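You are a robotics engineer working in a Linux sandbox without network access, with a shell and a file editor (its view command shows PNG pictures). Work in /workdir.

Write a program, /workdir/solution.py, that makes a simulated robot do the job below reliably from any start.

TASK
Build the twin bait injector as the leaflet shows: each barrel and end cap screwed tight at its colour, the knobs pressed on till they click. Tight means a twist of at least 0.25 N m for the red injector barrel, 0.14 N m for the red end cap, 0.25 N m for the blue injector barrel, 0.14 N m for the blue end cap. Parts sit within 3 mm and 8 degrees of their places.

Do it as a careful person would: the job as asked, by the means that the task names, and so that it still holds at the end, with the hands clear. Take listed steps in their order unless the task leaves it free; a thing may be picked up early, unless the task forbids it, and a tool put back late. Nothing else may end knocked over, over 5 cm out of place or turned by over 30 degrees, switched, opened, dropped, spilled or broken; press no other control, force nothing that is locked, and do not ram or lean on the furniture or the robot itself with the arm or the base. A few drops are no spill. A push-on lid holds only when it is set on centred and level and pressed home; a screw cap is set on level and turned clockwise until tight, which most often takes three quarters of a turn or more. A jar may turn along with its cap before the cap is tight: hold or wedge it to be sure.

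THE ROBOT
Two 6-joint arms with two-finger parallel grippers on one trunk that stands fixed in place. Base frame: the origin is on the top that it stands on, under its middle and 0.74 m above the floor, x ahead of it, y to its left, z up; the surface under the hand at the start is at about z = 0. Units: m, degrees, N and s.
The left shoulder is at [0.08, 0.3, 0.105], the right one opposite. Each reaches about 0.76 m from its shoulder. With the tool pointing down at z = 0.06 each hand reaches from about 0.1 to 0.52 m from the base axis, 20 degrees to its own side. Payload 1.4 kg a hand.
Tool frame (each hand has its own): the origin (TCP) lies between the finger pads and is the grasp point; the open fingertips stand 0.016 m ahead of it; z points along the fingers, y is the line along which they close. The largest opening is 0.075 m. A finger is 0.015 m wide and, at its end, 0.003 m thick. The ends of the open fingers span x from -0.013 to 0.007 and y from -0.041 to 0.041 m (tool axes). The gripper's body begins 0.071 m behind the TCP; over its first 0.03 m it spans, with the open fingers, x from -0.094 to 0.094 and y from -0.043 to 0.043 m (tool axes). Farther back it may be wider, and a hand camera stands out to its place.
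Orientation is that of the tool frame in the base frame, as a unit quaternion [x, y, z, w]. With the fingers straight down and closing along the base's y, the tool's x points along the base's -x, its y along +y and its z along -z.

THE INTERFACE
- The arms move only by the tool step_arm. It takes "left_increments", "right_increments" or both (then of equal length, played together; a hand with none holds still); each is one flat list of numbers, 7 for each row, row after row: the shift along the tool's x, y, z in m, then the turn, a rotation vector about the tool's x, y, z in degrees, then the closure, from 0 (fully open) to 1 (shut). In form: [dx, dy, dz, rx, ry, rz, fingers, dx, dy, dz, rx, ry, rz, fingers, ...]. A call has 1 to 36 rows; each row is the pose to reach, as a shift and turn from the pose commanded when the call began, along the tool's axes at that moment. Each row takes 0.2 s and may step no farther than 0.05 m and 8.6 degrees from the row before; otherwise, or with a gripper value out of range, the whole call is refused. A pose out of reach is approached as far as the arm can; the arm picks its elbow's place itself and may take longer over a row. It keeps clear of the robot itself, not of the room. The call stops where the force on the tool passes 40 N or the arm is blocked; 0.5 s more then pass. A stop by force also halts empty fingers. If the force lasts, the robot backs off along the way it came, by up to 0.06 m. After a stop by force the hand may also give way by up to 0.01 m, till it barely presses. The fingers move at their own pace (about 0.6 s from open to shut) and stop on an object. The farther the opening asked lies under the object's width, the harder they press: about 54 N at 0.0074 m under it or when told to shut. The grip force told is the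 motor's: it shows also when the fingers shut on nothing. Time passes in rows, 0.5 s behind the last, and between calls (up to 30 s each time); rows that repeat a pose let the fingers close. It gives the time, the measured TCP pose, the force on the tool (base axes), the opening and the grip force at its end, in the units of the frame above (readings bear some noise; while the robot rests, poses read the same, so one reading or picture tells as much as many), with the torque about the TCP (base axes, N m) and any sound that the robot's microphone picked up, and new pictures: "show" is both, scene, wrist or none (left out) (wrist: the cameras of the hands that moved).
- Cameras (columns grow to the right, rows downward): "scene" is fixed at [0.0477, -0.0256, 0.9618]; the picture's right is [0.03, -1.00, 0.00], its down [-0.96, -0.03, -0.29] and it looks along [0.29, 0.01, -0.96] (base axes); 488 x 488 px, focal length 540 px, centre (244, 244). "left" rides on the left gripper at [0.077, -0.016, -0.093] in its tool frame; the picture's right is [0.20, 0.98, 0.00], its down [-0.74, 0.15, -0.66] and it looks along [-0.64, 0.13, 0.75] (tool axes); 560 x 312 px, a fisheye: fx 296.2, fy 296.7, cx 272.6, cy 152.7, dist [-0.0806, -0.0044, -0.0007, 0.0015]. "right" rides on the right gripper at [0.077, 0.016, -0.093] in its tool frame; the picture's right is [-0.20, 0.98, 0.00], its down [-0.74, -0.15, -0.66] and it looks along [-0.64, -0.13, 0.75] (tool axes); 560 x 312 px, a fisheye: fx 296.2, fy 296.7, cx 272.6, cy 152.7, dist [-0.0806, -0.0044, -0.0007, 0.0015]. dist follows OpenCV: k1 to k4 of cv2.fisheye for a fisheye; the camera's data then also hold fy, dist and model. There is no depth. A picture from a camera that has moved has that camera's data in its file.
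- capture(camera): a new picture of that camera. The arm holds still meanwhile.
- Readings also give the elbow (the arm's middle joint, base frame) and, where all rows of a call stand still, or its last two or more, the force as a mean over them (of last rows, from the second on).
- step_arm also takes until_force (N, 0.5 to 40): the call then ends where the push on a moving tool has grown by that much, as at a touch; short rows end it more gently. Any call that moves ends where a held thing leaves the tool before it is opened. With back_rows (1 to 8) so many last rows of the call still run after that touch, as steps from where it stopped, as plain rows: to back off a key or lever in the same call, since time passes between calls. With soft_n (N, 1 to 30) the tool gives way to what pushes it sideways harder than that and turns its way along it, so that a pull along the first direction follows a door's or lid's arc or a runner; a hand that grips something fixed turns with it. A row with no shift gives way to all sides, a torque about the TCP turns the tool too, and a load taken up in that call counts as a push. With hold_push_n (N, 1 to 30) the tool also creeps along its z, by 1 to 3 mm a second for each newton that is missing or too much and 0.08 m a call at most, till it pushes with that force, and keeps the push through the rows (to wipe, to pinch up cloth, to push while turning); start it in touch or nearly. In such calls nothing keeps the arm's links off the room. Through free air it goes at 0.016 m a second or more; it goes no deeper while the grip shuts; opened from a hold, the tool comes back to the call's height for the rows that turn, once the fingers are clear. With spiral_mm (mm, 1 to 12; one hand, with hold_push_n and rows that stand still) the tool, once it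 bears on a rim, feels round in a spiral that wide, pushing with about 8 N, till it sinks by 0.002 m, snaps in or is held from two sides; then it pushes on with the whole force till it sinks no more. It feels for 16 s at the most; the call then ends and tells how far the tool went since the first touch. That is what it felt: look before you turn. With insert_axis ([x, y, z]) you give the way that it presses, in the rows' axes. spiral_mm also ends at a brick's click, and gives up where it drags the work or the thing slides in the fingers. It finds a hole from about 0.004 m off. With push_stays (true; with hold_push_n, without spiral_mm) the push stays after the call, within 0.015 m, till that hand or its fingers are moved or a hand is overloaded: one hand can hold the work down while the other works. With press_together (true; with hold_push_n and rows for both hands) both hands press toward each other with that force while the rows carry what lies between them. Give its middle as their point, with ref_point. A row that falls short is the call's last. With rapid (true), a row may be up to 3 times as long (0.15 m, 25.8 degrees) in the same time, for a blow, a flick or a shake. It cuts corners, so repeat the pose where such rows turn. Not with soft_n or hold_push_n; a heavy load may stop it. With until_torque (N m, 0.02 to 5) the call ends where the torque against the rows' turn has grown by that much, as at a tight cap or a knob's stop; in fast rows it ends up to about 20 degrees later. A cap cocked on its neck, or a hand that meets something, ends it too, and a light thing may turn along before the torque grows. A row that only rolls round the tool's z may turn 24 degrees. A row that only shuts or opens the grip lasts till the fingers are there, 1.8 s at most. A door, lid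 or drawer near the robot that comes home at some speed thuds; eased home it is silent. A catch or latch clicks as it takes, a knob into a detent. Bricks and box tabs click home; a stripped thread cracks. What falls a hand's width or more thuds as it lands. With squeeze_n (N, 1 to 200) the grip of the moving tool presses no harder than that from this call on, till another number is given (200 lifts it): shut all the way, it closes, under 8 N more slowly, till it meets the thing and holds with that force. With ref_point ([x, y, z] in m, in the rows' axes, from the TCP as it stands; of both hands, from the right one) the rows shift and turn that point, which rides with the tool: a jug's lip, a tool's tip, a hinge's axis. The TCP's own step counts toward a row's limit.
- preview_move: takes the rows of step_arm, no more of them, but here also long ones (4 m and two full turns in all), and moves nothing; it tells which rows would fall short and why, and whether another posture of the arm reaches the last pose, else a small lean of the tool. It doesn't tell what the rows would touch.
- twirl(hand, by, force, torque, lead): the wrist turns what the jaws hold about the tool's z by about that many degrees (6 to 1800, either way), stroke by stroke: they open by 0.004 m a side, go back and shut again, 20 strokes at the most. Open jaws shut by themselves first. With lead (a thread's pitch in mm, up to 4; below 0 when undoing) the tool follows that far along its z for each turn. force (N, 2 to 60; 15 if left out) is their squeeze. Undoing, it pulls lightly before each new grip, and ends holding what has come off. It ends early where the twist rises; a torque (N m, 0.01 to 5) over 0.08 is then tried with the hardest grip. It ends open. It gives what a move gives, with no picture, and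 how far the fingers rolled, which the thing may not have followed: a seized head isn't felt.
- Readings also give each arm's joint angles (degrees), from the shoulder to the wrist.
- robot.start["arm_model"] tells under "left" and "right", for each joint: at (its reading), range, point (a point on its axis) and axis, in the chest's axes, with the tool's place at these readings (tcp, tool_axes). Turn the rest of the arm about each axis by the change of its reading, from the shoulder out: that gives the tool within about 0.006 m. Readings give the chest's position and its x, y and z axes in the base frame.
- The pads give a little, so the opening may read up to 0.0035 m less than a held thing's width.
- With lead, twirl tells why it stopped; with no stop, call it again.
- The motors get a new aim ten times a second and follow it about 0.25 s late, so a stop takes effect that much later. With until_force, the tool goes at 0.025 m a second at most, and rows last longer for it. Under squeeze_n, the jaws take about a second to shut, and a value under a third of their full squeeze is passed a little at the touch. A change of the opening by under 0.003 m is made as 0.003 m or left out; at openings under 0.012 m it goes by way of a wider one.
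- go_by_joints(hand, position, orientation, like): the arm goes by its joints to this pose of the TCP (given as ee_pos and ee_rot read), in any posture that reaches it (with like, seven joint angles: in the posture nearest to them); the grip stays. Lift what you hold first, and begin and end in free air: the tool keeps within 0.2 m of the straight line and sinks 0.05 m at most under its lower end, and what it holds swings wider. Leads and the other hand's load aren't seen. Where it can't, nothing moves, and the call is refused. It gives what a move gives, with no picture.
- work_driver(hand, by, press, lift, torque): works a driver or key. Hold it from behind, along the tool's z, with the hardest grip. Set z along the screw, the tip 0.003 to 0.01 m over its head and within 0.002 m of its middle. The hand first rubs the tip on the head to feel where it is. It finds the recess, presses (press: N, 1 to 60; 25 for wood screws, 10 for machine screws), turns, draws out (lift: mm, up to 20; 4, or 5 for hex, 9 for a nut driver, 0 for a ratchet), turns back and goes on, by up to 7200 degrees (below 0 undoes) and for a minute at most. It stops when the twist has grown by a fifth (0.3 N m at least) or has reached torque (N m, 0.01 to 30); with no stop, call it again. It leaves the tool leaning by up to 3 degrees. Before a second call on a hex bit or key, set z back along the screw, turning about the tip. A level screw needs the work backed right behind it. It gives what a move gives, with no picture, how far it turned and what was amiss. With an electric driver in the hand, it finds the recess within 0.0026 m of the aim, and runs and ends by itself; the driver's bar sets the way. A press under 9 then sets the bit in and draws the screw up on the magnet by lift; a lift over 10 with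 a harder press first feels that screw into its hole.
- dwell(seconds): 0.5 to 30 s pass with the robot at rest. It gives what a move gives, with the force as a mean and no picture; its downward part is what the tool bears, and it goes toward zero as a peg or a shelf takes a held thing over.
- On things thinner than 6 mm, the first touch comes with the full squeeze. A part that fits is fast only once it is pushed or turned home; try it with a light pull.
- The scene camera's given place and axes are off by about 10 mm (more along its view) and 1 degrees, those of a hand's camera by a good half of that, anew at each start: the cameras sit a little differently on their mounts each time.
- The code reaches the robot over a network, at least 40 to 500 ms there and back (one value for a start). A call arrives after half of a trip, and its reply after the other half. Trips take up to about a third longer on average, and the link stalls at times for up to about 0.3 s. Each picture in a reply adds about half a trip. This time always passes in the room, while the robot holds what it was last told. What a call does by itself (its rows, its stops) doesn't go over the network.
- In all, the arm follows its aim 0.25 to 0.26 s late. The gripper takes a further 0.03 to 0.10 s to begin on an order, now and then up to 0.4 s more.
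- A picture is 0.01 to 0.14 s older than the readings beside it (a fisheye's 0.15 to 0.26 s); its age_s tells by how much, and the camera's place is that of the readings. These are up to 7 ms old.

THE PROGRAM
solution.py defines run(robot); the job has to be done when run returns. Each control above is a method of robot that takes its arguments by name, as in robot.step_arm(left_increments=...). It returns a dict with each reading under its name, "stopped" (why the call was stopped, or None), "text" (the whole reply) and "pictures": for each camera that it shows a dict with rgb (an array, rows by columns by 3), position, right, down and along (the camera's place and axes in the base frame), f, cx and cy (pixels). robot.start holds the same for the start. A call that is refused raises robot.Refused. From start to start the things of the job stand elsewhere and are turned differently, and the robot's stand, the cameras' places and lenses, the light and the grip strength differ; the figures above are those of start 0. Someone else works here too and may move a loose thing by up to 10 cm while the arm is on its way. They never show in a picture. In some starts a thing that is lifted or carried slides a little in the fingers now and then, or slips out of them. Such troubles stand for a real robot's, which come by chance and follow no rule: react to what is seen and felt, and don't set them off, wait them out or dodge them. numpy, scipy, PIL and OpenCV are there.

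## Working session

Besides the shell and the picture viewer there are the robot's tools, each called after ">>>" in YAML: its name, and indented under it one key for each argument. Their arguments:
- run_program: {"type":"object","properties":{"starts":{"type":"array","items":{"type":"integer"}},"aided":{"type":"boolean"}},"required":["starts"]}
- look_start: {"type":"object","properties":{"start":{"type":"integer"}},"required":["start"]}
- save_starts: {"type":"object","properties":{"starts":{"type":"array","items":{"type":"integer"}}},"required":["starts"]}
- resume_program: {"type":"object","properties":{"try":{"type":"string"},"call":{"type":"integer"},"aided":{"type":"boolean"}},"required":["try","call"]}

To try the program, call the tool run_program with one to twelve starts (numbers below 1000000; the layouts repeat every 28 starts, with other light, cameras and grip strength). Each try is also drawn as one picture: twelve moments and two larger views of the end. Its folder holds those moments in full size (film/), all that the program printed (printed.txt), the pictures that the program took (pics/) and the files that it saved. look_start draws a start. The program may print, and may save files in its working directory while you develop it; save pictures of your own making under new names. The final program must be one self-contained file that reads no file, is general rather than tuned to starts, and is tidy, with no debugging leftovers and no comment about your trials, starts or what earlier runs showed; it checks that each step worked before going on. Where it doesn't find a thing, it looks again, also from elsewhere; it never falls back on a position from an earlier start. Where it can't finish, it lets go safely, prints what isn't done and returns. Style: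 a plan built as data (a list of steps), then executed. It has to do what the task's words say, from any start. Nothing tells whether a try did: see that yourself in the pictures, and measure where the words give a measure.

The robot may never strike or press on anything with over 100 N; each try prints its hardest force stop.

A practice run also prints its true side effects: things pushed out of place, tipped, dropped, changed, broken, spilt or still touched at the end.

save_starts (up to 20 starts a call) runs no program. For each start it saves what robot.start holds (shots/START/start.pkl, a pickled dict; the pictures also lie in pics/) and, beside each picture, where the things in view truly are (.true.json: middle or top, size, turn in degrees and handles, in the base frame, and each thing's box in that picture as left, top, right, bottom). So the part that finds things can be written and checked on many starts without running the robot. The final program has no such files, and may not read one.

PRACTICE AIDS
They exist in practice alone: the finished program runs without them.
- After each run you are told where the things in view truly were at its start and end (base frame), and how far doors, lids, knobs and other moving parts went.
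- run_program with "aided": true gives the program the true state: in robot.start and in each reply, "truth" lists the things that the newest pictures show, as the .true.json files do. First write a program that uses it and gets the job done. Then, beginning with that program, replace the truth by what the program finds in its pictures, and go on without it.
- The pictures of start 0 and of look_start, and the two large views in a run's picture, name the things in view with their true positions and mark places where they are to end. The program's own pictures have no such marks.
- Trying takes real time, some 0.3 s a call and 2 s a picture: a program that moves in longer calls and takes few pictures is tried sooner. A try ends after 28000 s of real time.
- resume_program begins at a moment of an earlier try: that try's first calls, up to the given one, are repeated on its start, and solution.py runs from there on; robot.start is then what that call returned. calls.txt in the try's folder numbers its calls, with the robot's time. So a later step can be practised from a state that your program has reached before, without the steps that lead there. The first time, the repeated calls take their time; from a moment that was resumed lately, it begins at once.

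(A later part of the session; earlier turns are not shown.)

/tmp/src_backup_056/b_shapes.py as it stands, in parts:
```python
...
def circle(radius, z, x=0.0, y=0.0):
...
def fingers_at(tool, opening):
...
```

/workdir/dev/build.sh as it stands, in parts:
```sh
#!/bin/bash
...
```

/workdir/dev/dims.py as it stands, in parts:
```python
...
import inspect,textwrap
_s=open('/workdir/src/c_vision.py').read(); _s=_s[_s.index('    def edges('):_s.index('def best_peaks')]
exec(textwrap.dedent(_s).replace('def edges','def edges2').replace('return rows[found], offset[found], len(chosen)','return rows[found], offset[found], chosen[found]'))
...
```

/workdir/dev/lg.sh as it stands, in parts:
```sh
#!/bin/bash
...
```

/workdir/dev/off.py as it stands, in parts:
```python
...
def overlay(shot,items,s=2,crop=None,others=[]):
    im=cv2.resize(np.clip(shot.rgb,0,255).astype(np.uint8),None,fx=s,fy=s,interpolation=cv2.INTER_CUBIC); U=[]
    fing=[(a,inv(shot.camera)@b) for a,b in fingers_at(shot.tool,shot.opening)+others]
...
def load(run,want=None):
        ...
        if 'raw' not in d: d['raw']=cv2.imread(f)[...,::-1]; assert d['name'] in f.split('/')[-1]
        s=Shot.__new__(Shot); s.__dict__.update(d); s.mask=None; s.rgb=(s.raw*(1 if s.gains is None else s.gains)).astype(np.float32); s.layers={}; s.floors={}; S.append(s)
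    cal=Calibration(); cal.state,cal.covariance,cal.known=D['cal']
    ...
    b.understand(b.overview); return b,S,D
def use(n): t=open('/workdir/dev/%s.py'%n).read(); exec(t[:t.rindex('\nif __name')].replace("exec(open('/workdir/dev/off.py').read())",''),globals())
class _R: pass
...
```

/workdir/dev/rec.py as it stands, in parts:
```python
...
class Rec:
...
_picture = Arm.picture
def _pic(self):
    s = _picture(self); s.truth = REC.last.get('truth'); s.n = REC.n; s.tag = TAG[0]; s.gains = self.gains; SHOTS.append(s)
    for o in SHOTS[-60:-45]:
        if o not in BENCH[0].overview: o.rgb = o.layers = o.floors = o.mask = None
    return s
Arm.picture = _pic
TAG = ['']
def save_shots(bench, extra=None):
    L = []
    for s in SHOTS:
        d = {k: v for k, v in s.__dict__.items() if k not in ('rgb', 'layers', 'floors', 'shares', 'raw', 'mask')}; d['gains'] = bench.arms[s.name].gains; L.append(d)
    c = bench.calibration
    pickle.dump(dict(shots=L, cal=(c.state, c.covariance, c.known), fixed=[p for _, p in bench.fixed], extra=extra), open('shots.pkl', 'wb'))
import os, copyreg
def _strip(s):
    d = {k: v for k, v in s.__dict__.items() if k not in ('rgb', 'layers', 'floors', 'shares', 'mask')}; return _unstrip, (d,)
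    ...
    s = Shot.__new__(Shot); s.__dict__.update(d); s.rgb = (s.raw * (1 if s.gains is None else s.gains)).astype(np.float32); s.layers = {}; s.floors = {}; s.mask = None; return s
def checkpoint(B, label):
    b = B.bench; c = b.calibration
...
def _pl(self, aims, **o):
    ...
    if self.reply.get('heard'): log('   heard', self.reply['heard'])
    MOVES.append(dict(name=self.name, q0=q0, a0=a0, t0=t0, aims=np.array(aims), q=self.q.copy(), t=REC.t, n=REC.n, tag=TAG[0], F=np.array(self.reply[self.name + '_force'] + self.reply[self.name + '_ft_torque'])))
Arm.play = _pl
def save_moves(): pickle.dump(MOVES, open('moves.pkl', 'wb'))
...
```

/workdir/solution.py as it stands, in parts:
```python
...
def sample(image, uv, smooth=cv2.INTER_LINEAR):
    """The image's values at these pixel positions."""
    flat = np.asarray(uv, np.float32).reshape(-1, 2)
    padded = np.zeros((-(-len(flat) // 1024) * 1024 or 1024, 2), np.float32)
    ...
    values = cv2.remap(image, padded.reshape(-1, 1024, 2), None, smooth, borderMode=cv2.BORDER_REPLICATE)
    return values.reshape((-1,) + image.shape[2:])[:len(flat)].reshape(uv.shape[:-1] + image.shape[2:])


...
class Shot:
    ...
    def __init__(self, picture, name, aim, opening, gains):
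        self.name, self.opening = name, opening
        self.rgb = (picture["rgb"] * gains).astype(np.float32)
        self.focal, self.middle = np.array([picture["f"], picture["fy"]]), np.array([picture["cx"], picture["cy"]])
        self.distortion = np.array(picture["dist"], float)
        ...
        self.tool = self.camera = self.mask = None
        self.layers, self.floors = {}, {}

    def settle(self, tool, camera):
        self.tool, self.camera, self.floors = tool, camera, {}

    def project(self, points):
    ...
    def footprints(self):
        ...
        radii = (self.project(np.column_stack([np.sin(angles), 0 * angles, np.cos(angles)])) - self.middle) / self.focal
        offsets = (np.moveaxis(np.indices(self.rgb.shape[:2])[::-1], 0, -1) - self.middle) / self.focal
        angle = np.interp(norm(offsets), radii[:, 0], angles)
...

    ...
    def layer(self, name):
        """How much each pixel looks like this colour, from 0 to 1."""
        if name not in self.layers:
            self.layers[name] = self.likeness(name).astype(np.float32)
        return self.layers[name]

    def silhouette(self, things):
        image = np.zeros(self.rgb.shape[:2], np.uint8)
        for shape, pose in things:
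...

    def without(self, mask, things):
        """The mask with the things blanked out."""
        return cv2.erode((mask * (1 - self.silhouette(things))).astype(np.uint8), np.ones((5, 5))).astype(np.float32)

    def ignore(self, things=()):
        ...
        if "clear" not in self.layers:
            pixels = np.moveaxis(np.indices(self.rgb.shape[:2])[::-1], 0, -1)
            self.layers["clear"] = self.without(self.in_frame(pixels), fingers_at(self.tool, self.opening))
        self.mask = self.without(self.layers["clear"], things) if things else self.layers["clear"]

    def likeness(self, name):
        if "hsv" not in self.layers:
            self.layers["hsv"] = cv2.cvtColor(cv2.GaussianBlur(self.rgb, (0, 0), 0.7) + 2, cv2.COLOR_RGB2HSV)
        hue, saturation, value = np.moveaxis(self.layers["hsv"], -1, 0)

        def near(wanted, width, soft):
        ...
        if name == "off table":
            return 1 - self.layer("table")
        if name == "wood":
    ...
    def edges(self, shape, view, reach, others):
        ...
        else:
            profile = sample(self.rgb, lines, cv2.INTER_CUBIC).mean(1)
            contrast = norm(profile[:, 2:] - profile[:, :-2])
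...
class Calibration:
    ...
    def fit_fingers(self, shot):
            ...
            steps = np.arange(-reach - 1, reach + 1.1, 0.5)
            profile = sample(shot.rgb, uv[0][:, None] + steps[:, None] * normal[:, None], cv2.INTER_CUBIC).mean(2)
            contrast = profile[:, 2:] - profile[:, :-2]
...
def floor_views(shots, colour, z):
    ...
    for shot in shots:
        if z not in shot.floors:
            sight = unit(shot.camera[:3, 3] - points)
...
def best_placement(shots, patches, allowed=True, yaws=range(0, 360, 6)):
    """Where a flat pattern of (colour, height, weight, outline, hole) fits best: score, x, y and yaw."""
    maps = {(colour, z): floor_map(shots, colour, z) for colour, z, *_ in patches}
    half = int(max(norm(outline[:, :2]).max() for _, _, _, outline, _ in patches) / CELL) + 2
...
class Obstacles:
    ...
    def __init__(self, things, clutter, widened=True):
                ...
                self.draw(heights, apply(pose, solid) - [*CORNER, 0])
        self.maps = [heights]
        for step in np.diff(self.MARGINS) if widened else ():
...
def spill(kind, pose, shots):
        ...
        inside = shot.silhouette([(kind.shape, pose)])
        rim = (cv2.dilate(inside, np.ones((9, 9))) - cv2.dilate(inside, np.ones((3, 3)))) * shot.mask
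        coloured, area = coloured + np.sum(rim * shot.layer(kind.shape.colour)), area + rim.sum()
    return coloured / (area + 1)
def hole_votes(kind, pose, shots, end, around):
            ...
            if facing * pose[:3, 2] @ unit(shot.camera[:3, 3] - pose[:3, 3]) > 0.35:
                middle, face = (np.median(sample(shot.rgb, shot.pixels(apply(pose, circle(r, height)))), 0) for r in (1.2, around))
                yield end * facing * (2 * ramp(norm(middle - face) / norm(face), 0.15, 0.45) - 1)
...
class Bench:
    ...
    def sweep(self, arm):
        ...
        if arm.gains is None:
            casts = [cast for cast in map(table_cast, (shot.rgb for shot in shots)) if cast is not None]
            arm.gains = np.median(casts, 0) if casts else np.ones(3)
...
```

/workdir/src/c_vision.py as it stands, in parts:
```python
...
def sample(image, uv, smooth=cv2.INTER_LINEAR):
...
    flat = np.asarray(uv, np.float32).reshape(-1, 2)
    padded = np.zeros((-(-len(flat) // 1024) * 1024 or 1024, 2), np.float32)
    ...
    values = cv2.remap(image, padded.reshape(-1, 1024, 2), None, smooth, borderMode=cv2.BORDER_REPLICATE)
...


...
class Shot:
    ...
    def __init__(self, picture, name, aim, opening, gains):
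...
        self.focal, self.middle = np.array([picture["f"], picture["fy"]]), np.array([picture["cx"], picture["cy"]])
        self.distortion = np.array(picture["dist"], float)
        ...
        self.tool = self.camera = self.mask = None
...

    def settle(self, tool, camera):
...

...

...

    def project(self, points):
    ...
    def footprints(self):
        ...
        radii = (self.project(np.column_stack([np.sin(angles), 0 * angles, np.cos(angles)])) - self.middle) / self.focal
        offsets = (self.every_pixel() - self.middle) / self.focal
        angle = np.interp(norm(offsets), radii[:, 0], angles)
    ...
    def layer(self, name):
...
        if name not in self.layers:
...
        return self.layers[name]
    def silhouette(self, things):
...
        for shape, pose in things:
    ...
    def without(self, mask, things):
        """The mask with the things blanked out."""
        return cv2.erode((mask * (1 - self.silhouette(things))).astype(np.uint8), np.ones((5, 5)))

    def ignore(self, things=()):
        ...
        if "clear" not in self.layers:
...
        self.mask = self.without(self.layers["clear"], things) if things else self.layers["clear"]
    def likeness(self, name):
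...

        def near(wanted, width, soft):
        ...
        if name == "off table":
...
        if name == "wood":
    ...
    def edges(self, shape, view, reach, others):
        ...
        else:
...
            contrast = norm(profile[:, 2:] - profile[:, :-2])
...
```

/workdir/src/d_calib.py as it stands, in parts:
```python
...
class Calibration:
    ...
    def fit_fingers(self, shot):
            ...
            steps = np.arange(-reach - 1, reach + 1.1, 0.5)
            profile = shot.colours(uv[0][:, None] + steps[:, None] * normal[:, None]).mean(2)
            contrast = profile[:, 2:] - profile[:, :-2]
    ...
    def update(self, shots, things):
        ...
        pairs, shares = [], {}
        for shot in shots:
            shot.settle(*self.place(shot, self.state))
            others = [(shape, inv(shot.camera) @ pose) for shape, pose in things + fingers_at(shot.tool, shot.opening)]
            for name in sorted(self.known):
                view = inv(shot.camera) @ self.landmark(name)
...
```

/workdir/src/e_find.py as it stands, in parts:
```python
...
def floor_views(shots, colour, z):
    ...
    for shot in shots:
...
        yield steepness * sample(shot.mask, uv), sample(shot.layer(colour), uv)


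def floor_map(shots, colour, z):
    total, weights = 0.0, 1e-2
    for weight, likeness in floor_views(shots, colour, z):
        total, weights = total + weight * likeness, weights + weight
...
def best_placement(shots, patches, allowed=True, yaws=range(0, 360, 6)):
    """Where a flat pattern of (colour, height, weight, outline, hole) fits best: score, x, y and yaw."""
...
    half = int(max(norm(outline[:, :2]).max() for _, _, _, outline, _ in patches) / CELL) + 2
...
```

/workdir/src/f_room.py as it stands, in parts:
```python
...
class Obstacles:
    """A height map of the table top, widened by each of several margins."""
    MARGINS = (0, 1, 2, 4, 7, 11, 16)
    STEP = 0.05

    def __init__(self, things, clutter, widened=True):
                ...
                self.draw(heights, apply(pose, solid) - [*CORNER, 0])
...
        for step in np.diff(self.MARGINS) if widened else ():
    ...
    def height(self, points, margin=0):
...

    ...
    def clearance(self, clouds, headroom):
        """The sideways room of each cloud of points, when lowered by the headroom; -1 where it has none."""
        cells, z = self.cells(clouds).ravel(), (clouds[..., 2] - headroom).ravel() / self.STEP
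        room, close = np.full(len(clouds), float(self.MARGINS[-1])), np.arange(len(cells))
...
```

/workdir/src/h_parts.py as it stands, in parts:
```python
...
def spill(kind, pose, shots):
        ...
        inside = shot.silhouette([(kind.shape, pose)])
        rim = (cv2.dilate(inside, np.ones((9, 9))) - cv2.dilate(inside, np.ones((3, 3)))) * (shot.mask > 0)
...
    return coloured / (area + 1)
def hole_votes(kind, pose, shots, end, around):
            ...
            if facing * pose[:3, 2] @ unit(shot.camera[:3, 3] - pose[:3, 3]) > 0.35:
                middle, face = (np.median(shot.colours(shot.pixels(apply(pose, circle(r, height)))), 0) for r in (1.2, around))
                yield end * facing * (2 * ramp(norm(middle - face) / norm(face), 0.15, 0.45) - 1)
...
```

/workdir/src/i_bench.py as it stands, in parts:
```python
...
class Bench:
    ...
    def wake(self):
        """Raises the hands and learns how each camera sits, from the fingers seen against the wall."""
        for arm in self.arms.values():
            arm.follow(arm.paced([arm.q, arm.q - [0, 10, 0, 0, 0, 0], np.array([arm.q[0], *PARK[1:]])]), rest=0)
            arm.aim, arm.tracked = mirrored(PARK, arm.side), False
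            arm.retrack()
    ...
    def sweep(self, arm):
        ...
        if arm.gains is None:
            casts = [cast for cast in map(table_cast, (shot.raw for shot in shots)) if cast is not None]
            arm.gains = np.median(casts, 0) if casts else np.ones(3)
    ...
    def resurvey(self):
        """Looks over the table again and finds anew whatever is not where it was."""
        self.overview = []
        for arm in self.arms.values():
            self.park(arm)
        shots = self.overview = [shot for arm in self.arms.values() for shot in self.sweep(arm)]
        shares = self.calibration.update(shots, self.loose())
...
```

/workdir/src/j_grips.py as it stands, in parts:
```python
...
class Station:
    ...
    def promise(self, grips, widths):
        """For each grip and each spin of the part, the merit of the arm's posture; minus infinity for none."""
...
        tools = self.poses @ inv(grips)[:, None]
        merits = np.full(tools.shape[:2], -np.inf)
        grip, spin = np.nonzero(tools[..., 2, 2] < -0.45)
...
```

```bash
cd /workdir; python3 - <<'E'
import sys; sys.path.insert(0,'dev')
from ed import *
sub('c_vision.py','''    """The image's values at these pixel positions."""
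''','''    """The image's values at these pixel positions; an image of bytes stands for shares from 0 to 1."""
''')
sub('c_vision.py','''    return values.reshape((-1,) + image.shape[2:])[:len(flat)].reshape(uv.shape[:-1] + image.shape[2:])
''','''    values = values.reshape((-1,) + image.shape[2:])[:len(flat)].reshape(uv.shape[:-1] + image.shape[2:])
    return values / np.float32(255) if image.dtype == np.uint8 else values
''')
sub('c_vision.py','''        self.name, self.opening = name, opening
        self.rgb = (picture["rgb"] * gains).astype(np.float32)
''','''        self.name, self.opening, self.raw, self.gains = name, opening, np.array(picture["rgb"], np.uint8), gains
''')
sub('c_vision.py','''        self.layers, self.floors = {}, {}

    def settle(self, tool, camera):
        self.tool, self.camera, self.floors = tool, camera, {}
''','''        self.layers, self.shares = {}, {}

    def settle(self, tool, camera):
        self.tool, self.camera = tool, camera

    def colours(self, uv):
        return sample(self.raw.astype(np.float32), uv, cv2.INTER_CUBIC) * self.gains

    def every_pixel(self):
        return np.moveaxis(np.indices(self.raw.shape[:2], np.float32)[::-1], 0, -1)
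''')
sub('c_vision.py','(np.moveaxis(np.indices(self.rgb.shape[:2])[::-1], 0, -1) - self.middle)','(self.every_pixel() - self.middle)')
sub('c_vision.py','''        """How much each pixel looks like this colour, from 0 to 1."""
        if name not in self.layers:
            self.layers[name] = self.likeness(name).astype(np.float32)''','''        """How much each pixel looks like this colour."""
        if name not in self.layers:
            self.layers[name] = (255 * self.likeness(name)).round().astype(np.uint8)''')
sub('c_vision.py','image = np.zeros(self.rgb.shape[:2], np.uint8)','image = np.zeros(self.raw.shape[:2], np.uint8)')
sub('c_vision.py','.astype(np.uint8), np.ones((5, 5))).astype(np.float32)','.astype(np.uint8), np.ones((5, 5)))')
sub('c_vision.py','''            pixels = np.moveaxis(np.indices(self.rgb.shape[:2])[::-1], 0, -1)
            self.layers["clear"] = self.without(self.in_frame(pixels), fingers_at(self.tool, self.opening))''','''            self.layers["clear"] = self.without(255 * self.in_frame(self.every_pixel()), fingers_at(self.tool, self.opening))''')
sub('c_vision.py','''        if "hsv" not in self.layers:
            self.layers["hsv"] = cv2.cvtColor(cv2.GaussianBlur(self.rgb, (0, 0), 0.7) + 2, cv2.COLOR_RGB2HSV)
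        hue, saturation, value = np.moveaxis(self.layers["hsv"], -1, 0)
''','''        rgb = cv2.GaussianBlur((self.raw * self.gains).astype(np.float32), (0, 0), 0.7)
        hue, saturation, value = cv2.split(cv2.cvtColor(rgb + 2, cv2.COLOR_RGB2HSV))
''')
sub('c_vision.py','return 1 - self.layer("table")','return 1 - self.likeness("table")')
sub('c_vision.py','profile = sample(self.rgb, lines, cv2.INTER_CUBIC).mean(1)','profile = self.colours(lines).mean(1)')
sub('d_calib.py','sample(shot.rgb, uv[0][:, None] + steps[:, None] * normal[:, None], cv2.INTER_CUBIC).mean(2)','shot.colours(uv[0][:, None] + steps[:, None] * normal[:, None]).mean(2)')
cut('e_find.py','''        if z not in shot.floors:''','''

def floor_map''','''        uv, steepness = shot.pixels(points), np.maximum(unit(shot.camera[:3, 3] - points)[..., 2], 0).astype(np.float32) ** 3
        yield steepness * sample(shot.mask, uv), sample(shot.layer(colour), uv)
''')
sub('e_find.py','''    maps = {(colour, z): floor_map(shots, colour, z) for colour, z, *_ in patches}''','''    maps = {key: floor_map(shots, *key) for key in {patch[:2] for patch in patches}}''')
sub('h_parts.py','''cv2.dilate(inside, np.ones((3, 3)))) * shot.mask
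        coloured, area = coloured + np.sum(rim * shot.layer(kind.shape.colour)), area + rim.sum()''','''cv2.dilate(inside, np.ones((3, 3)))) * (shot.mask > 0)
        coloured, area = coloured + np.sum(rim * shot.layer(kind.shape.colour)) / 255, area + rim.sum()''')
sub('h_parts.py','np.median(sample(shot.rgb, shot.pixels(apply(pose, circle(r, height)))), 0)','np.median(shot.colours(shot.pixels(apply(pose, circle(r, height)))), 0)')
sub('i_bench.py','(shot.rgb for shot in shots)','(shot.raw for shot in shots)')
sub('i_bench.py','''            for shot in shots:
                shot.rgb *= arm.gains
        for shot in shots:
''','''        for shot in shots:
            shot.gains = arm.gains
''')
sub('i_bench.py','''        for arm in self.arms.values():
            self.park(arm)
        shots = self.overview''','''        self.overview = []
        for arm in self.arms.values():
            self.park(arm)
        shots = self.overview''')
# obstacles in 16 bits
sub('f_room.py','''    MARGINS = (0, 1, 2, 4, 7, 11, 16)
''','''    MARGINS = (0, 1, 2, 4, 7, 11, 16)
    STEP = 0.05
''')
sub('f_room.py','self.maps = [heights]','self.maps = [np.ceil(heights / self.STEP).astype(np.uint16)]')
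sub('f_room.py','return self.maps[self.MARGINS.index(margin)].ravel()[self.cells(points)]','return self.maps[self.MARGINS.index(margin)].ravel()[self.cells(points)] * self.STEP')
sub('f_room.py','(clouds[..., 2] - headroom).ravel()','(clouds[..., 2] - headroom).ravel() / self.STEP')
sub('j_grips.py','''        tools = self.poses @ inv(grips)[:, None]
''','''        if len(grips) > 100:
            return np.vstack([self.promise(grips[k:k + 100], widths[k:k + 100]) for k in range(0, len(grips), 100)])
        tools = self.poses @ inv(grips)[:, None]
''')
E
grep -n "\.rgb\|floors" src/*.py
```

```text
(no output)
```

```bash
cd /workdir; cat dev/e25.py | cut -c1-240; python3 - <<'E'
import re
t=open('/workdir/dev/rec.py').read()
i=t.index('def _pic(self):'); j=t.index('Arm.picture = _pic')
t=t[:i]+'''def _pic(self):
    s = _picture(self); s.truth = REC.last.get('truth'); s.n = REC.n; s.tag = TAG[0]; SHOTS.append(s)
    for k in range(max(len(SHOTS) - 32, 0), len(SHOTS) - 22):
        if not isinstance(SHOTS[k], dict): SHOTS[k] = _light(SHOTS[k])
    for o in SHOTS[-22:-6]:
        if o not in BENCH[0].overview: o.layers = {}
    return s
def _light(s): return s if isinstance(s, dict) else {k: v for k, v in s.__dict__.items() if k not in ('layers', 'shares', 'raw', 'mask')}
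'''+t[j:]
i=t.index('    L = []\n    for s in SHOTS:'); j=t.index('    c = bench.calibration\n    pickle.dump(dict(shots')
t=t[:i]+'    L = [_light(s) for s in SHOTS]\n'+t[j:]
i=t.index('def _strip(s):'); j=t.index('def checkpoint')
t=t[:i]+t[j:]
t=t.replace('''    MOVES.append(dict(name=self.name, q0=q0, a0=a0, t0=t0, aims=np.array(aims), q=self.q.copy(), t=REC.t, n=REC.n, tag=TAG[0], F=np.array(self.reply[self.name + '_force'] + self.reply[self.name + '_ft_torque'])))\n''','')
open('/workdir/dev/rec.py','w').write(t)
t=open('/workdir/dev/off.py').read()
t=t.replace("s.rgb=(s.raw*(1 if s.gains is None else s.gains)).astype(np.float32); s.layers={}; s.floors={}; S.append(s)","s.raw=np.ascontiguousarray(s.raw); s.gains=np.ones(3) if s.gains is None else s.gains; s.layers={}; s.shares={}; S.append(s)")
t=t.replace("np.clip(shot.rgb,0,255)","np.clip(shot.raw*shot.gains,0,255)")
open('/workdir/dev/off.py','w').write(t)
E
cat > dev/x3.py <<'E'
def run(robot):
    global REC
    REC = Rec(robot); B = Builder(REC); b = B.bench; b.wake(); rng = np.random.default_rng(1); out = []
    for side in ('left', 'right'):
        arm = b.arms[side]; mate = arm.mate
        mate.follow(mate.paced([mate.q, mirrored(PARK, mate.side)]))
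        k = 0
        while k < 7:
            tool = shift(rng.uniform(180, 250), rng.uniform(-50, 50), rng.uniform(130, 175)) @ rz(rng.uniform(0, 360)) @ DOWN @ ry(rng.uniform(-30, 30))
            q = arm.joints(tool)
            if not joint_room(q) > 5: continue
            k += 1; arm.opening = rng.choice([15, 40, 70])
            arm.follow(arm.paced([arm.q, q]))
            n = 0
            while n < 45:
                t2 = shift(*(tool[:3, 3] + rng.normal(size=3) * [70, 50, 60] + [0, 60 * mate.side, 0])) @ VIEW_TURNS[rng.integers(len(VIEW_TURNS))]
                q2 = mate.joints(t2)
                if not joint_room(q2) > 5 or t2[2, 3] < 60: continue
                qs = np.linspace(mate.aim, q2, 201)[1:]; qs = qs[np.r_[np.linspace(8, 110, 6), np.linspace(115, 199, 30)].astype(int)]
                if joint_room(qs).min() < 2: continue
                P = forward(mate.side, np.vstack([mate.aim, qs])); steps = untwist(inv(P[0]) @ P[1:]) / [1000, 1000, 1000, 1, 1, 1]
                n += 1
                try: r = REC.preview_move(**{mate.name + '_increments': np.column_stack([steps, np.zeros(36)]).ravel().tolist()})
                except robot.Refused as e: print(e); continue
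                out.append((side, arm.aim.copy(), arm.q.copy(), arm.opening, qs, r['text']))
        arm.follow(arm.paced([arm.q, mirrored(PARK, arm.side)]))
    pickle.dump(out, open('prev.pkl', 'wb'))
E
dev/build.sh dev/rec.py dev/x3.py
```

```text
def preview(a, qs):
    steps = untwist(inv(forward(a.side, a.aim)) @ forward(a.side, np.array(qs))) / [1000, 1000, 1000, 1, 1, 1]
    return a.robot.preview_move(**{a.name + '_increments': np.column_stack([steps, np.full(len(qs), 1 - a.opening / OPEN)]).ravel().tolist()})
def run(robot):
    global REC
    REC = Rec(robot); B = Builder(REC); b = B.bench; b.wake(); out = []
    rng = np.random.default_rng(0)
    try:
        for k in range(900):
            a = b.arms['right' if k % 3 else 'left']
            while True:
                centre = np.array([60, 300 * a.side]) if k % 5 else np.zeros(2)
                way = rng.uniform(-70, 50) * a.side if k % 5 else rng.uniform(0, 60) * a.side
                z = rng.uniform(5, 260); R = rz(rng.uniform(0, 360)); R = R @ ry(rng.uniform(0, 60)) @ inv(R) @ rz(rng.uniform(0, 360)) @ DOWN
                r = np.linspace(290, 50, 31); xy = centre + np.outer(r, [np.cos(np.radians(way)), np.sin(np.radians(way))])
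                qs = inverse(a.side, shift(*xy.T, z) @ R); ok = np.cumprod(joint_room(qs) > 1) > 0
                if ok.sum() > 15: break
            qs = qs[ok]; lead = np.linspace(a.aim, qs[0], 6)[1:-1]; a.opening = rng.choice([10, 40, 75])
            try: o = preview(a, np.vstack([lead, qs])); out.append((a.side, qs, a.opening, o['text']))
            except robot.Refused as e: log(e)
    except Exception: log(traceback.format_exc()[-1000:])
    pickle.dump(out, open('prev.pkl', 'wb'))
2605 solution.py
```

>>> run_program:
  starts: [24]

```text
start 24: the program ran to its end; ended at 257 s after 657 calls; force stops 0; side effects: none; picture: runs/062_start24/film.png
truly, at the start (base frame, m): blending block middle [0.288, 0.044, 0.024], turned -152.0 degrees; nozzle insert middle [0.24, 0.371, 0.01], turned -84.0 degrees; seal ring middle [0.274, 0.301, 0.023], turned -90.0 degrees; plunger rod middle [0.397, 0.225, 0.067], turned -90.0 degrees; barrel brace middle [0.217, 0.264, 0.024], turned -90.0 degrees; nozzle insert middle [0.31, -0.145, 0.01], turned 46.0 degrees; seal ring middle [0.236, -0.294, 0.023], turned -86.0 degrees; plunger rod middle [0.354, -0.21, 0.067], turned -86.0 degrees; link bar middle [0.177, -0.259, 0.024], turned -86.0 degrees; red injector barrel middle [0.397, 0.301, 0.055], turned -90.0 degrees; red end cap middle [0.313, 0.367, 0.008], turned 126.0 degrees; push knob middle [0.342, 0.266, 0.023], turned 98.0 degrees; blue injector barrel middle [0.38, -0.304, 0.031], turned -167.0 degrees; blue end cap middle [0.312, -0.34, 0.015], turned -160.0 degrees; push knob middle [0.249, -0.124, 0.012], turned 174.0 degrees; injector parts board middle [0.309, 0.263, 0.012], turned -90.0 degrees
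truly, at the end (base frame, m): blending block middle [0.288, 0.044, 0.024], turned -152.0 degrees; nozzle insert middle [0.24, 0.371, 0.01], turned -84.0 degrees; seal ring middle [0.274, 0.301, 0.023], turned -90.0 degrees; plunger rod middle [0.397, 0.225, 0.067], turned -90.0 degrees; barrel brace middle [0.217, 0.264, 0.024], turned -90.0 degrees; nozzle insert middle [0.31, -0.145, 0.01], turned 46.0 degrees; seal ring middle [0.236, -0.294, 0.023], turned -86.0 degrees; plunger rod middle [0.354, -0.21, 0.067], turned -86.0 degrees; link bar middle [0.177, -0.259, 0.024], turned -86.0 degrees; red injector barrel middle [0.397, 0.301, 0.055], turned -90.0 degrees; red end cap middle [0.313, 0.367, 0.008], turned 126.0 degrees; push knob middle [0.342, 0.266, 0.023], turned 98.0 degrees; blue injector barrel middle [0.38, -0.304, 0.031], turned -167.0 degrees; blue end cap middle [0.312, -0.34, 0.015], turned -160.0 degrees; push knob middle [0.249, -0.124, 0.012], turned 174.0 degrees; blue t-shirt middle [0.304, 0.537, 0.03], its own corners (two of the hem, then the upper outer ends) [[0.338, 0.65, 0.003], [0.246, 0.542, 0.002], [0.261, 0.528, 0.014], [0.379, 0.576, 0.001]], the middle of its top edge [0.275, 0.474, 0.005], 19% lying open
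```

```bash
cd /workdir; cat > dev/mate.py <<'E'
exec(open('/workdir/dev/off.py').read())
import re, collections
D=pickle.load(open(glob.glob('/workdir/runs/062*/prev.pkl')[0],'rb'))
why=collections.Counter(); Bd=[]; Fr=[]
for side,aim,q,op,qs,t in D:
    m=re.search(r'\(row (\d+): ([^;]*); short by ([\d.]+) m and ([\d.]+)',t); s=SIDES[side]
    why[m.group(2) if m else None]+=1
    if not m: Fr+=[(s,q,op,x) for x in qs[::-3][:5]]; continue
    r=int(m.group(1))-1
    if 'other' in m.group(2) and r>6: Bd.append((s,q,op,qs[r],float(m.group(3))*1000)); Fr+=[(s,q,op,x) for x in qs[:r][::-2][:3]]
def cloud(s,q,op): return np.vstack([apply(forward(s,q),hand_cloud(s,op)[::2])]), link_cloud(s,q)
from scipy.spatial import cKDTree
if __name__=='__main__':
  print(why,len(Bd)); R=[]
  for s,q,op,q2,short in Bd:
    h1,l1=cloud(s,q,op); h2,l2=cloud(-s,q2,75)
    d,i=cKDTree(np.vstack([h1,l1])).query(np.vstack([h2,l2])); j=d.argmin(); p1=np.vstack([h1,l1])[i[j]]; p2=np.vstack([h2,l2])[j]
    R.append([d[j],short,*apply(inv(forward(s,q)),p1),*apply(inv(forward(-s,q2)),p2)])
  R=np.array(R); print(np.percentile(R[:,0],[0,10,25,50,75,90,97,100])); print(R[np.argsort(-R[:,0])[:14]].round(0))
E
python3 dev/mate.py
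```

```text
Counter({'the arm would meet the other arm': 369, None: 256, 'joint 6 at its end (1 is at the shoulder)': 2, "the arm would meet the robot's body": 2, 'joint 4 at its end (1 is at the shoulder)': 1}) 313
[ 0.45  1.36  2.03  3.    5.51  9.42 14.03 22.21]
[[  22.    4.  -92.  -51. -129.  -93.   64.  -62.]
 [  19.   10.  -93.  -62.  -62.  -30.   38.  -12.]
 [  18.    8.  -97.  -63. -173.  -15.   42.    4.]
 [  18.    5.  -93.   34.  -62.  -32.  -64.  -67.]
 [  17.    4.  -97.  -63. -173.    7.   64.  -67.]
 [  16.    6.  -55.   81. -199.    7.   58.  -49.]
 [  15.    8.  -75.   82. -201.  -93.   65.  -62.]
 [  14.    7.  -92.  -51. -129.  -96.   35.  -73.]
 [  14.    7. -111.   48. -166.  -93.  -42.  -62.]
 [  14.    7.  -13.  -79. -118.    7.   42.  -30.]
 [  14.    3.   47.  -72. -249. -112.  -48. -281.]
 [  14.    7. -101.  -57. -236. -109.   70. -144.]
 [  14.    3.  -96.  -47. -103.  -30.  -61. -133.]
 [  14.    6.  -58.   81. -163.  -93.   65.  -62.]]
```

```bash
cd /workdir; grep -i "joint\|gripper_w" runs/061*/printed.txt runs/060*/printed.txt | cut -c1-250; dev/lg.sh 058_start33 settle | awk '$1>=108 && $1<=135' | cut -c1-170; dev/lg.sh 058_start34 settle | awk '$1>=70 && $1<=82' | cut -c1-170
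```

```text
runs/061_start33/printed.txt:left_gripper_width: 0.0169
runs/061_start33/printed.txt:left_joint angles: [56.8, 19.9, 0.0, 94.4, 77.3, 86.7, 0.4]
runs/061_start33/printed.txt:right_gripper_width: 0.075
runs/061_start33/printed.txt:right_joint angles: [23.9, 20.2, 0.0, 95.4, 71.8, 
runs/060_start34/printed.txt:left_gripper_width: 0.017
runs/060_start34/printed.txt:left_joint angles: [60.3, 25.3, 0.0, 84.2, 75.6, 87.8, 3.8]
runs/060_start34/printed.txt:right_gripper_width: 0.0749
runs/060_start34/printed.txt:right_joint angles: [16.0, 4.6, 0.0, 89.5, 73.7, 54.4, -90.8]
 108 275 110 take insert at red 0.89 [-0. 0. 0.] [0.17 0.04 0.02]
 111 284 110 gripped 16.9 14.6 17.8 [ 0.72 0. 0.55 0. -0.01 0. ]
 113 287 110 held 0.77 [ 1.6 0.08 0.78 0.01 -1.52 0. ]
 118 300 111 held 0.74 [-0.74 -0.34 -1.62 0.25 0. -0. ]
 122 306 111 held 0.64 [ 4.09 0.12 -1.43 -0.74 -10.55 -0.03]
 127 322 112 TROUBLE fit insert at red Failure('the left arm fell short') 
 131 330 112 TROUBLE fit insert at red Failure('the right arm fell short') 
 73 194 62 gripped 17.0 13.0 17.8 [-1.3 0. 0.18 0. -0.01 0. ]
 75 197 62 held 0.75 [ 1.22 0.11 -0.06 -0.13 -2.38 -0. ]
 79 213 66 TROUBLE fit insert at red Failure('the right arm fell short') 
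```

```bash
cd /workdir; sed -n '118,132p' runs/058_start33/calls.txt | cut -c1-330; echo; sed -n '76,81p' runs/058_start34/calls.txt | cut -c1-330; cat runs/060*/printed.txt | cut -c1-400
```

```text
118 300.7 s capture
119 302.4 s step_arm
120 305.7 s step_arm
121 306.1 s capture
122 306.8 s capture
123 310.7 s step_arm
124 314.1 s step_arm
125 317.4 s step_arm
126 320.9 s step_arm
127 322.1 s step_arm
128 323.4 s step_arm
129 326.6 s step_arm
130 327.9 s step_arm
131 330.5 s step_arm
132 331.8 s step_arm

76 202.4 s step_arm
77 204.8 s step_arm
78 205.2 s capture
79 213.1 s step_arm
80 214.3 s step_arm
81 217.4 s step_arm
time: 213.1
left_ee_pos: [0.2102, 0.0186, 0.0833]
left_ee_rot: [0.472, 0.88, 0.008, -0.047]
left_force: [-0.4, -0.6, 1.0]
left_ft_torque: [-0.01, 0.04, 0.03]
left_gripper_width: 0.017
left_grasp_force: 12.9
left_joint angles: [60.3, 25.3, 0.0, 84.2, 75.6, 87.8, 3.8]
left_elbow: [0.126, 0.1851, 0.3442]
right_ee_pos: [0.3701, -0.1474, 0.181]
right_ee_rot: [0.78, -0.538, -0.181, -0.265]
right_force: [0.0, -0.4, 2.1]
right_ft_torque: [-0.04, -0.04, -0.05]
right_gripper_width: 0.0749
right_grasp_force: 0.1
right_joint angles: [16.0, 4.6, 0.0, 89.5, 73.7, 54.4, -90.8]
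right_elbow: [0.1, -0.2888, 0.368]
right hand out of reach, approached as far as the arm can: row 20 (row 20: the arm would meet th
left [60.3, 25.3, 0.0, 84.2, 75.6, 87.8, 3.8] [0.2102, 0.0186, 0.0833]
right [16.0, 4.6, 0.0, 89.5, 73.7, 54.4, -90.8] [0.3701, -0.1474, 0.181]
```

```bash
cd /workdir; cat > dev/t2.py <<'E'
exec(open('/workdir/dev/off.py').read())
from scipy.spatial import cKDTree
def Q(a,s): return (np.array(a)[[0,1,3,4,5,6]]-[0,0,0,0,90,0])*[-s,1,1,1,s,s]
def cloud(s,q,op): return np.vstack([apply(forward(s,q),hand_cloud(s,op)), link_cloud(s,q)])
ql=Q([60.3, 25.3, 0.0, 84.2, 75.6, 87.8, 3.8],1); qr=Q([16.0, 4.6, 0.0, 89.5, 73.7, 54.4, -90.8],-1)
print(ql,qr,forward(1,ql)[:3,3],forward(-1,qr)[:3,3])
T=cKDTree(cloud(1,ql,17))
for q in np.linspace(mirrored(PARK,-1),qr,12): print(round(T.query(cloud(-1,q,75))[0].min()),end=' ')
E
python3 dev/t2.py; python3 - <<'E'
import json,glob
for f in sorted(glob.glob('/workdir/runs/058_start34/*'))[:30]: print(f)
E
```

```text
[-60.3  25.3  84.2  75.6  -2.2   3.8] [16.   4.6 89.5 73.7 35.6 90.8] [209.84  18.54  83.24] [ 370.06 -147.6   181.08]
216 207 198 188 176 152 124 98 75 56 40 29 /workdir/runs/058_start34/calls.txt
/workdir/runs/058_start34/ck_161.pkl
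/workdir/runs/058_start34/ck_244.pkl
/workdir/runs/058_start34/ck_275.pkl
/workdir/runs/058_start34/ck_50.pkl
/workdir/runs/058_start34/ck_63.pkl
/workdir/runs/058_start34/film
/workdir/runs/058_start34/film.png
/workdir/runs/058_start34/log.txt
/workdir/runs/058_start34/pics
/workdir/runs/058_start34/printed.txt
/workdir/runs/058_start34/shots.pkl
/workdir/runs/058_start34/solution.py
```

```bash
cd /workdir; cat >> dev/t2.py <<'E'
print()
c1,c2=cloud(1,ql,17),cloud(-1,qr,75); d,i=T.query(c2); j=d.argmin(); print(c1[i[j]],c2[j],i[j]-len(c1),j-len(c2),apply(inv(forward(1,ql)),c1[i[j]]),apply(inv(forward(-1,qr)),c2[j]))
fr=chain(1,ql); O=Obstacles([(sh,shift(z=500)@fr[l]) for l,sh in KEEP_OUT.items()],np.zeros(EXTENT,np.float32))
print('uncovered',(O.height(c1)<100).sum(),len(c1), O.clearance(c2[None],12))
im=np.uint8(np.clip(O.maps[0]*O.STEP/4,0,255)); im=cv2.cvtColor(im,8)
for c,col in((c1,(0,255,0)),(c2,(0,0,255))):
    for p in c: im[int(p[0]-CORNER[0]),int(p[1]-CORNER[1])]=col
cv2.imwrite('v/a.png',im[:600,300:1200][::-1,::-1])
E
python3 dev/t2.py
```

```text
[-60.3  25.3  84.2  75.6  -2.2   3.8] [16.   4.6 89.5 73.7 35.6 90.8] [209.84  18.54  83.24] [ 370.06 -147.6   181.08]
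216 207 198 188 176 152 124 98 75 56 40 29 
[ 272.79 -109.39  284.02] [ 291.69 -131.22  279.95] -21 -661 [-122.51  -25.03 -212.15] [-96.  47. -69.]
uncovered 7 1467 [16.]
```

View /workdir/v/a.png

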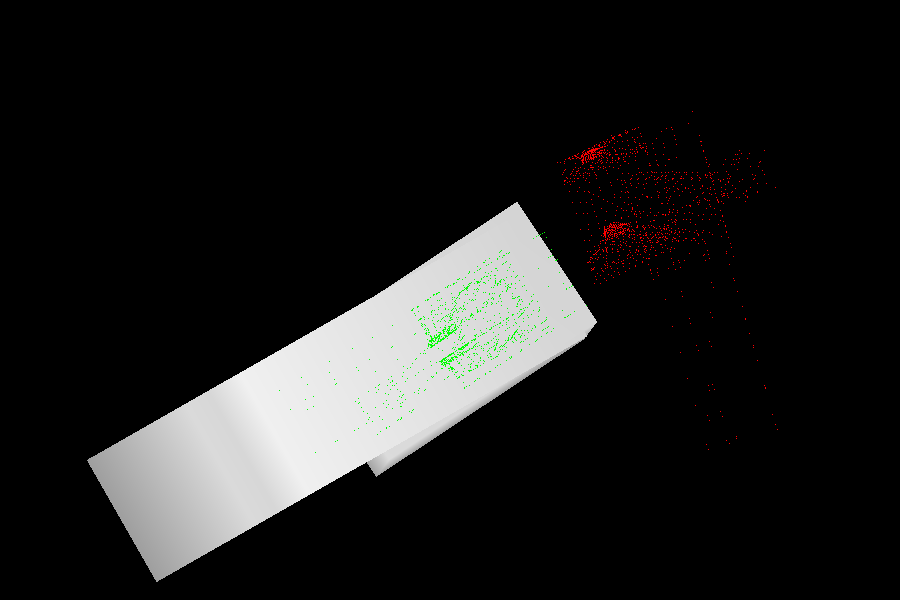

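```bash
cd /workdir; cat dev/x1.py; dev/lg.sh 058_start37 settle | awk '$1>=150' | cut -c1-150 | head -40;  dev/lg.sh 058_start34 settle | awk '$1>=275' | cut -c1-150 | head -30
```

```text
def at(robot, run, ck, n):
    B, b = resumed(robot, run, ck); REC.n = n
    for a in b.arms.values(): a.aim, a.tracked, a.opening = a.q.copy(), False, a.width
    return B, b
def run(robot):
    B, b = at(robot, '058_start37', 122, 168); arm = b.arms['left']; part = b.parts['ring at red']
    try:
        arm.retrack(); seat = b.block @ part.seat
        b.view(arm, seat[:3, 3], 170, but=[part], heights=(0, -40)); B.seated(part, arm)
        for opening in (28, 31):
            tools = shift(*seat[:2, 3], BOSS_TOP + 17) @ rz(heading(part.pose[:3, 2]) + np.array([90, -90, 60, -60, 120, -120])) @ DOWN
            k = np.argmax(joint_room(arm.joints(tools)) > 4); tool = tools[k]; arm.opening = opening
            arm.travel(arm.joints(shift(z=20) @ tool), b.obstacles(part))
            B.sight(arm, part, 15); tool[:2, 3] = (b.block @ part.seat)[:2, 3]
            arm.settle(tool, 0.5, 6, 5); log('width', arm.width, k)
            for d in (5, 5, 5, 6):
                arm.dip(d); log('dip', (arm.tool - tool)[:3, 3], arm.reply['left_force']); b.look(arm); b.look(arm.mate); log(truth_of(part))
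            arm.rise(INSERT_TOP + 35, step=6, rest=4)
            if B.seated(part, arm): break
    finally: save_shots(b)
== /workdir/runs/058_start37/log.txt
 153 386 77 check ring at red 0.63 [ -0.6 0.38 7.95 14.34 -15.64 0.05] ('T', [200, -33, 42], 22)
 156 391 77 check ring at red 0.68 [ 0.24 0.79 7.92 14.02 -18.61 -0.05] ('T', [200, -33, 42], 22)
 161 408 78 pressed [-2.28 2.09 -0.42]
 164 411 78 check ring at red 0.77 [ 0.68 0. 5.85 10.51 -16.71 0.02] ('T', [200, -33, 42], 22)
 167 418 79 check ring at red 0.7 [ 0.18 0.46 7.32 11.78 -16.63 -0.13] ('T', [200, -33, 42], 22)
 168 423 79 TROUBLE fit ring at red Failure('the ring at red does not sit in its place') 
 210 518 88 STEP fit ring at red
 214 533 90 check ring at red 0.84 [ 2.82 0.55 4.49 8.8 -12.65 0.04] ('T', [200, -33, 42], 22)
 217 541 91 check ring at red 0.63 [ 0.41 0.3 7.12 11.65 -18.87 -0.09] ('T', [200, -33, 42], 22)
 222 554 92 inspect ring at red 2 0.09 0 [206.39 -31.79 39.74] 22.21 -62.18
 337 831 118 TROUBLE fit ring at red TypeError("argument of type 'NoneType' is not iterable") Traceback (most recent call last):
 File "solution.py", line 2466, in execute
 getattr(builder, step.skill)(*step.arguments)
 ~~~~~~~~~~~~~~~~~~~~~~~~~~~~^^^^^^^^^^^^^^^^^
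 File "solution.py", line 2365, in fit
 transfer = self.fetch(name)
 File "solution.py", line 2346, in fetch
 self.bench.locate(part)
 ~~~~~~~~~~~~~~~~~^^^^^^
 File "solution.py", line 1638, in locate
 if part.pose is None and not (shots and self.seek(part, shots, wrong)):
 ~~~~~~~~~^^^^^^^^^^^^^^^^^^^^
 File "solution.py", line 1571, in seek
 shot.ignore(self.lookalikes(part))
 ~~~~~~~~~~~^^^^^^^^^^^^^^^^^^^^^^^
 File "solution.py", line 484, in ignore
 if "clear" not in self.layers:
 ^^^^^^^^^^^^^^^^^^^^^^^^^^
TypeError: argument of type 'NoneType' is not iterable
 377 924 125 STEP fit ring at red
 381 937 127 check ring at red 0.78 [ 2.35 0.45 4.81 7.74 -12.6 -0.01] ('T', [200, -33, 42], 22)
 384 944 128 check ring at red 0.61 [ 0.5 0.74 7.02 12.05 -17.92 -0.04] ('T', [200, -33, 42], 22)
 389 957 130 inspect ring at red 2 0.09 0 [206.35 -32.32 39.56] 21.66 -61.83
 504 1230 157 TROUBLE fit ring at red TypeError("argument of type 'NoneType' is not iterable") Traceback (most recent call last):
 File "solution.py", line 2466, in execute
 getattr(builder, step.skill)(*step.arguments)
 ~~~~~~~~~~~~~~~~~~~~~~~~~~~~^^^^^^^^^^^^^^^^^
 File "solution.py", line 2365, in fit
 transfer = self.fetch(name)
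== /workdir/runs/058_start34/log.txt
 275 687 111 CHECKPOINT 275 fit ring at red 718
 275 687 111 STEP fit ring at blue
 280 700 113 inspect ring at blue 2 0.83 0 [ 279.17 -267.53 20.77] 0.2 67.64
 280 700 113 plan ring at blue right 1.66 True [210.06 79.23 58.2 ] [ 0.5 13.63 21.63 0. -178.46 -23.49]
 282 704 113 take ring at blue 0.73 [0. 0. 0.] [-0.58 0.1 -0.36]
 287 717 114 gripped 6.1 12.9 6.6 [ -0. -0. 0. -0. -0. -40.03]
 290 722 114 held 0.7 [ 2.2 1.89 -0.11 4.24 11.37 1.55]
 295 735 115 held 0.64 [-2.2 -2.33 3.16 -3.23 1.39 0.07]
 299 740 115 held 0.67 [-0.47 -0.11 -0.28 2.56 -0.27 0.1 ]
 312 775 116 check ring at blue 0.62 [-1.36 0.83 6.22 13.72 5.77 -0.03] ('T', [206, 78, 44], 24)
 315 780 116 check ring at blue 0.62 [-0.08 -0.79 8.83 18.77 9.39 0.08] ('T', [206, 78, 44], 24)
 322 804 117 pressed [-2.96 -1.44 -3.52]
 325 807 117 check ring at blue 0.68 [ 0.24 0.3 6.71 16.82 7.25 0.01] ('T', [205, 78, 43], 18)
 328 813 118 check ring at blue 0.71 [-0.59 0. 8.07 18.51 6.74 0.15] ('T', [205, 78, 43], 18)
 329 818 118 TROUBLE fit ring at blue Failure('the ring at blue does not sit in its place') 
 371 910 122 STEP fit ring at blue
 375 919 124 check ring at blue 0.82 [-1.53 0.2 6.7 14.57 6.19 -0.01] ('T', [205, 78, 43], 18)
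 378 927 124 check ring at blue 0.79 [-0.6 0.21 8.11 16.96 6.7 -0.02] ('T', [205, 78, 43], 18)
 383 940 126 inspect ring at blue 2 0.46 0.05 [210.14 78.96 41.03] 21.09 21.76
 385 947 128 inspect ring at blue 3 0.39 -0.1 [210.05 78.99 41.04] 21.17 21.53
 387 952 129 inspect ring at blue 4 0.4 0 [209.98 79. 41.17] 20.24 21.8
 389 957 130 inspect ring at blue 5 0.37 0 [209.8 79.03 41.28] 20.82 24.42
 393 970 135 inspect ring at blue 2 0.38 0 [209.32 79.21 41.07] 21.63 22.6
 395 976 136 inspect ring at blue 3 0.41 -0.05 [209.65 79. 41.05] 20.53 23.1
 397 982 137 inspect ring at blue 4 0.41 0 [209.74 78.98 40.99] 20.49 24.47
 399 989 138 inspect ring at blue 5 0.42 0 [209.88 79.04 41.49] 20.0 22.71
 403 1001 141 inspect ring at blue 2 0.45 -0.18 [209.65 78.94 41.36] 20.63 22.46
 405 1008 144 inspect ring at blue 3 0.38 -0.01 [209.68 78.93 41.17] 20.51 22.35
 407 1014 145 inspect ring at blue 4 0.4 0 [209.77 78.87 41.16] 20.2 21.67
```

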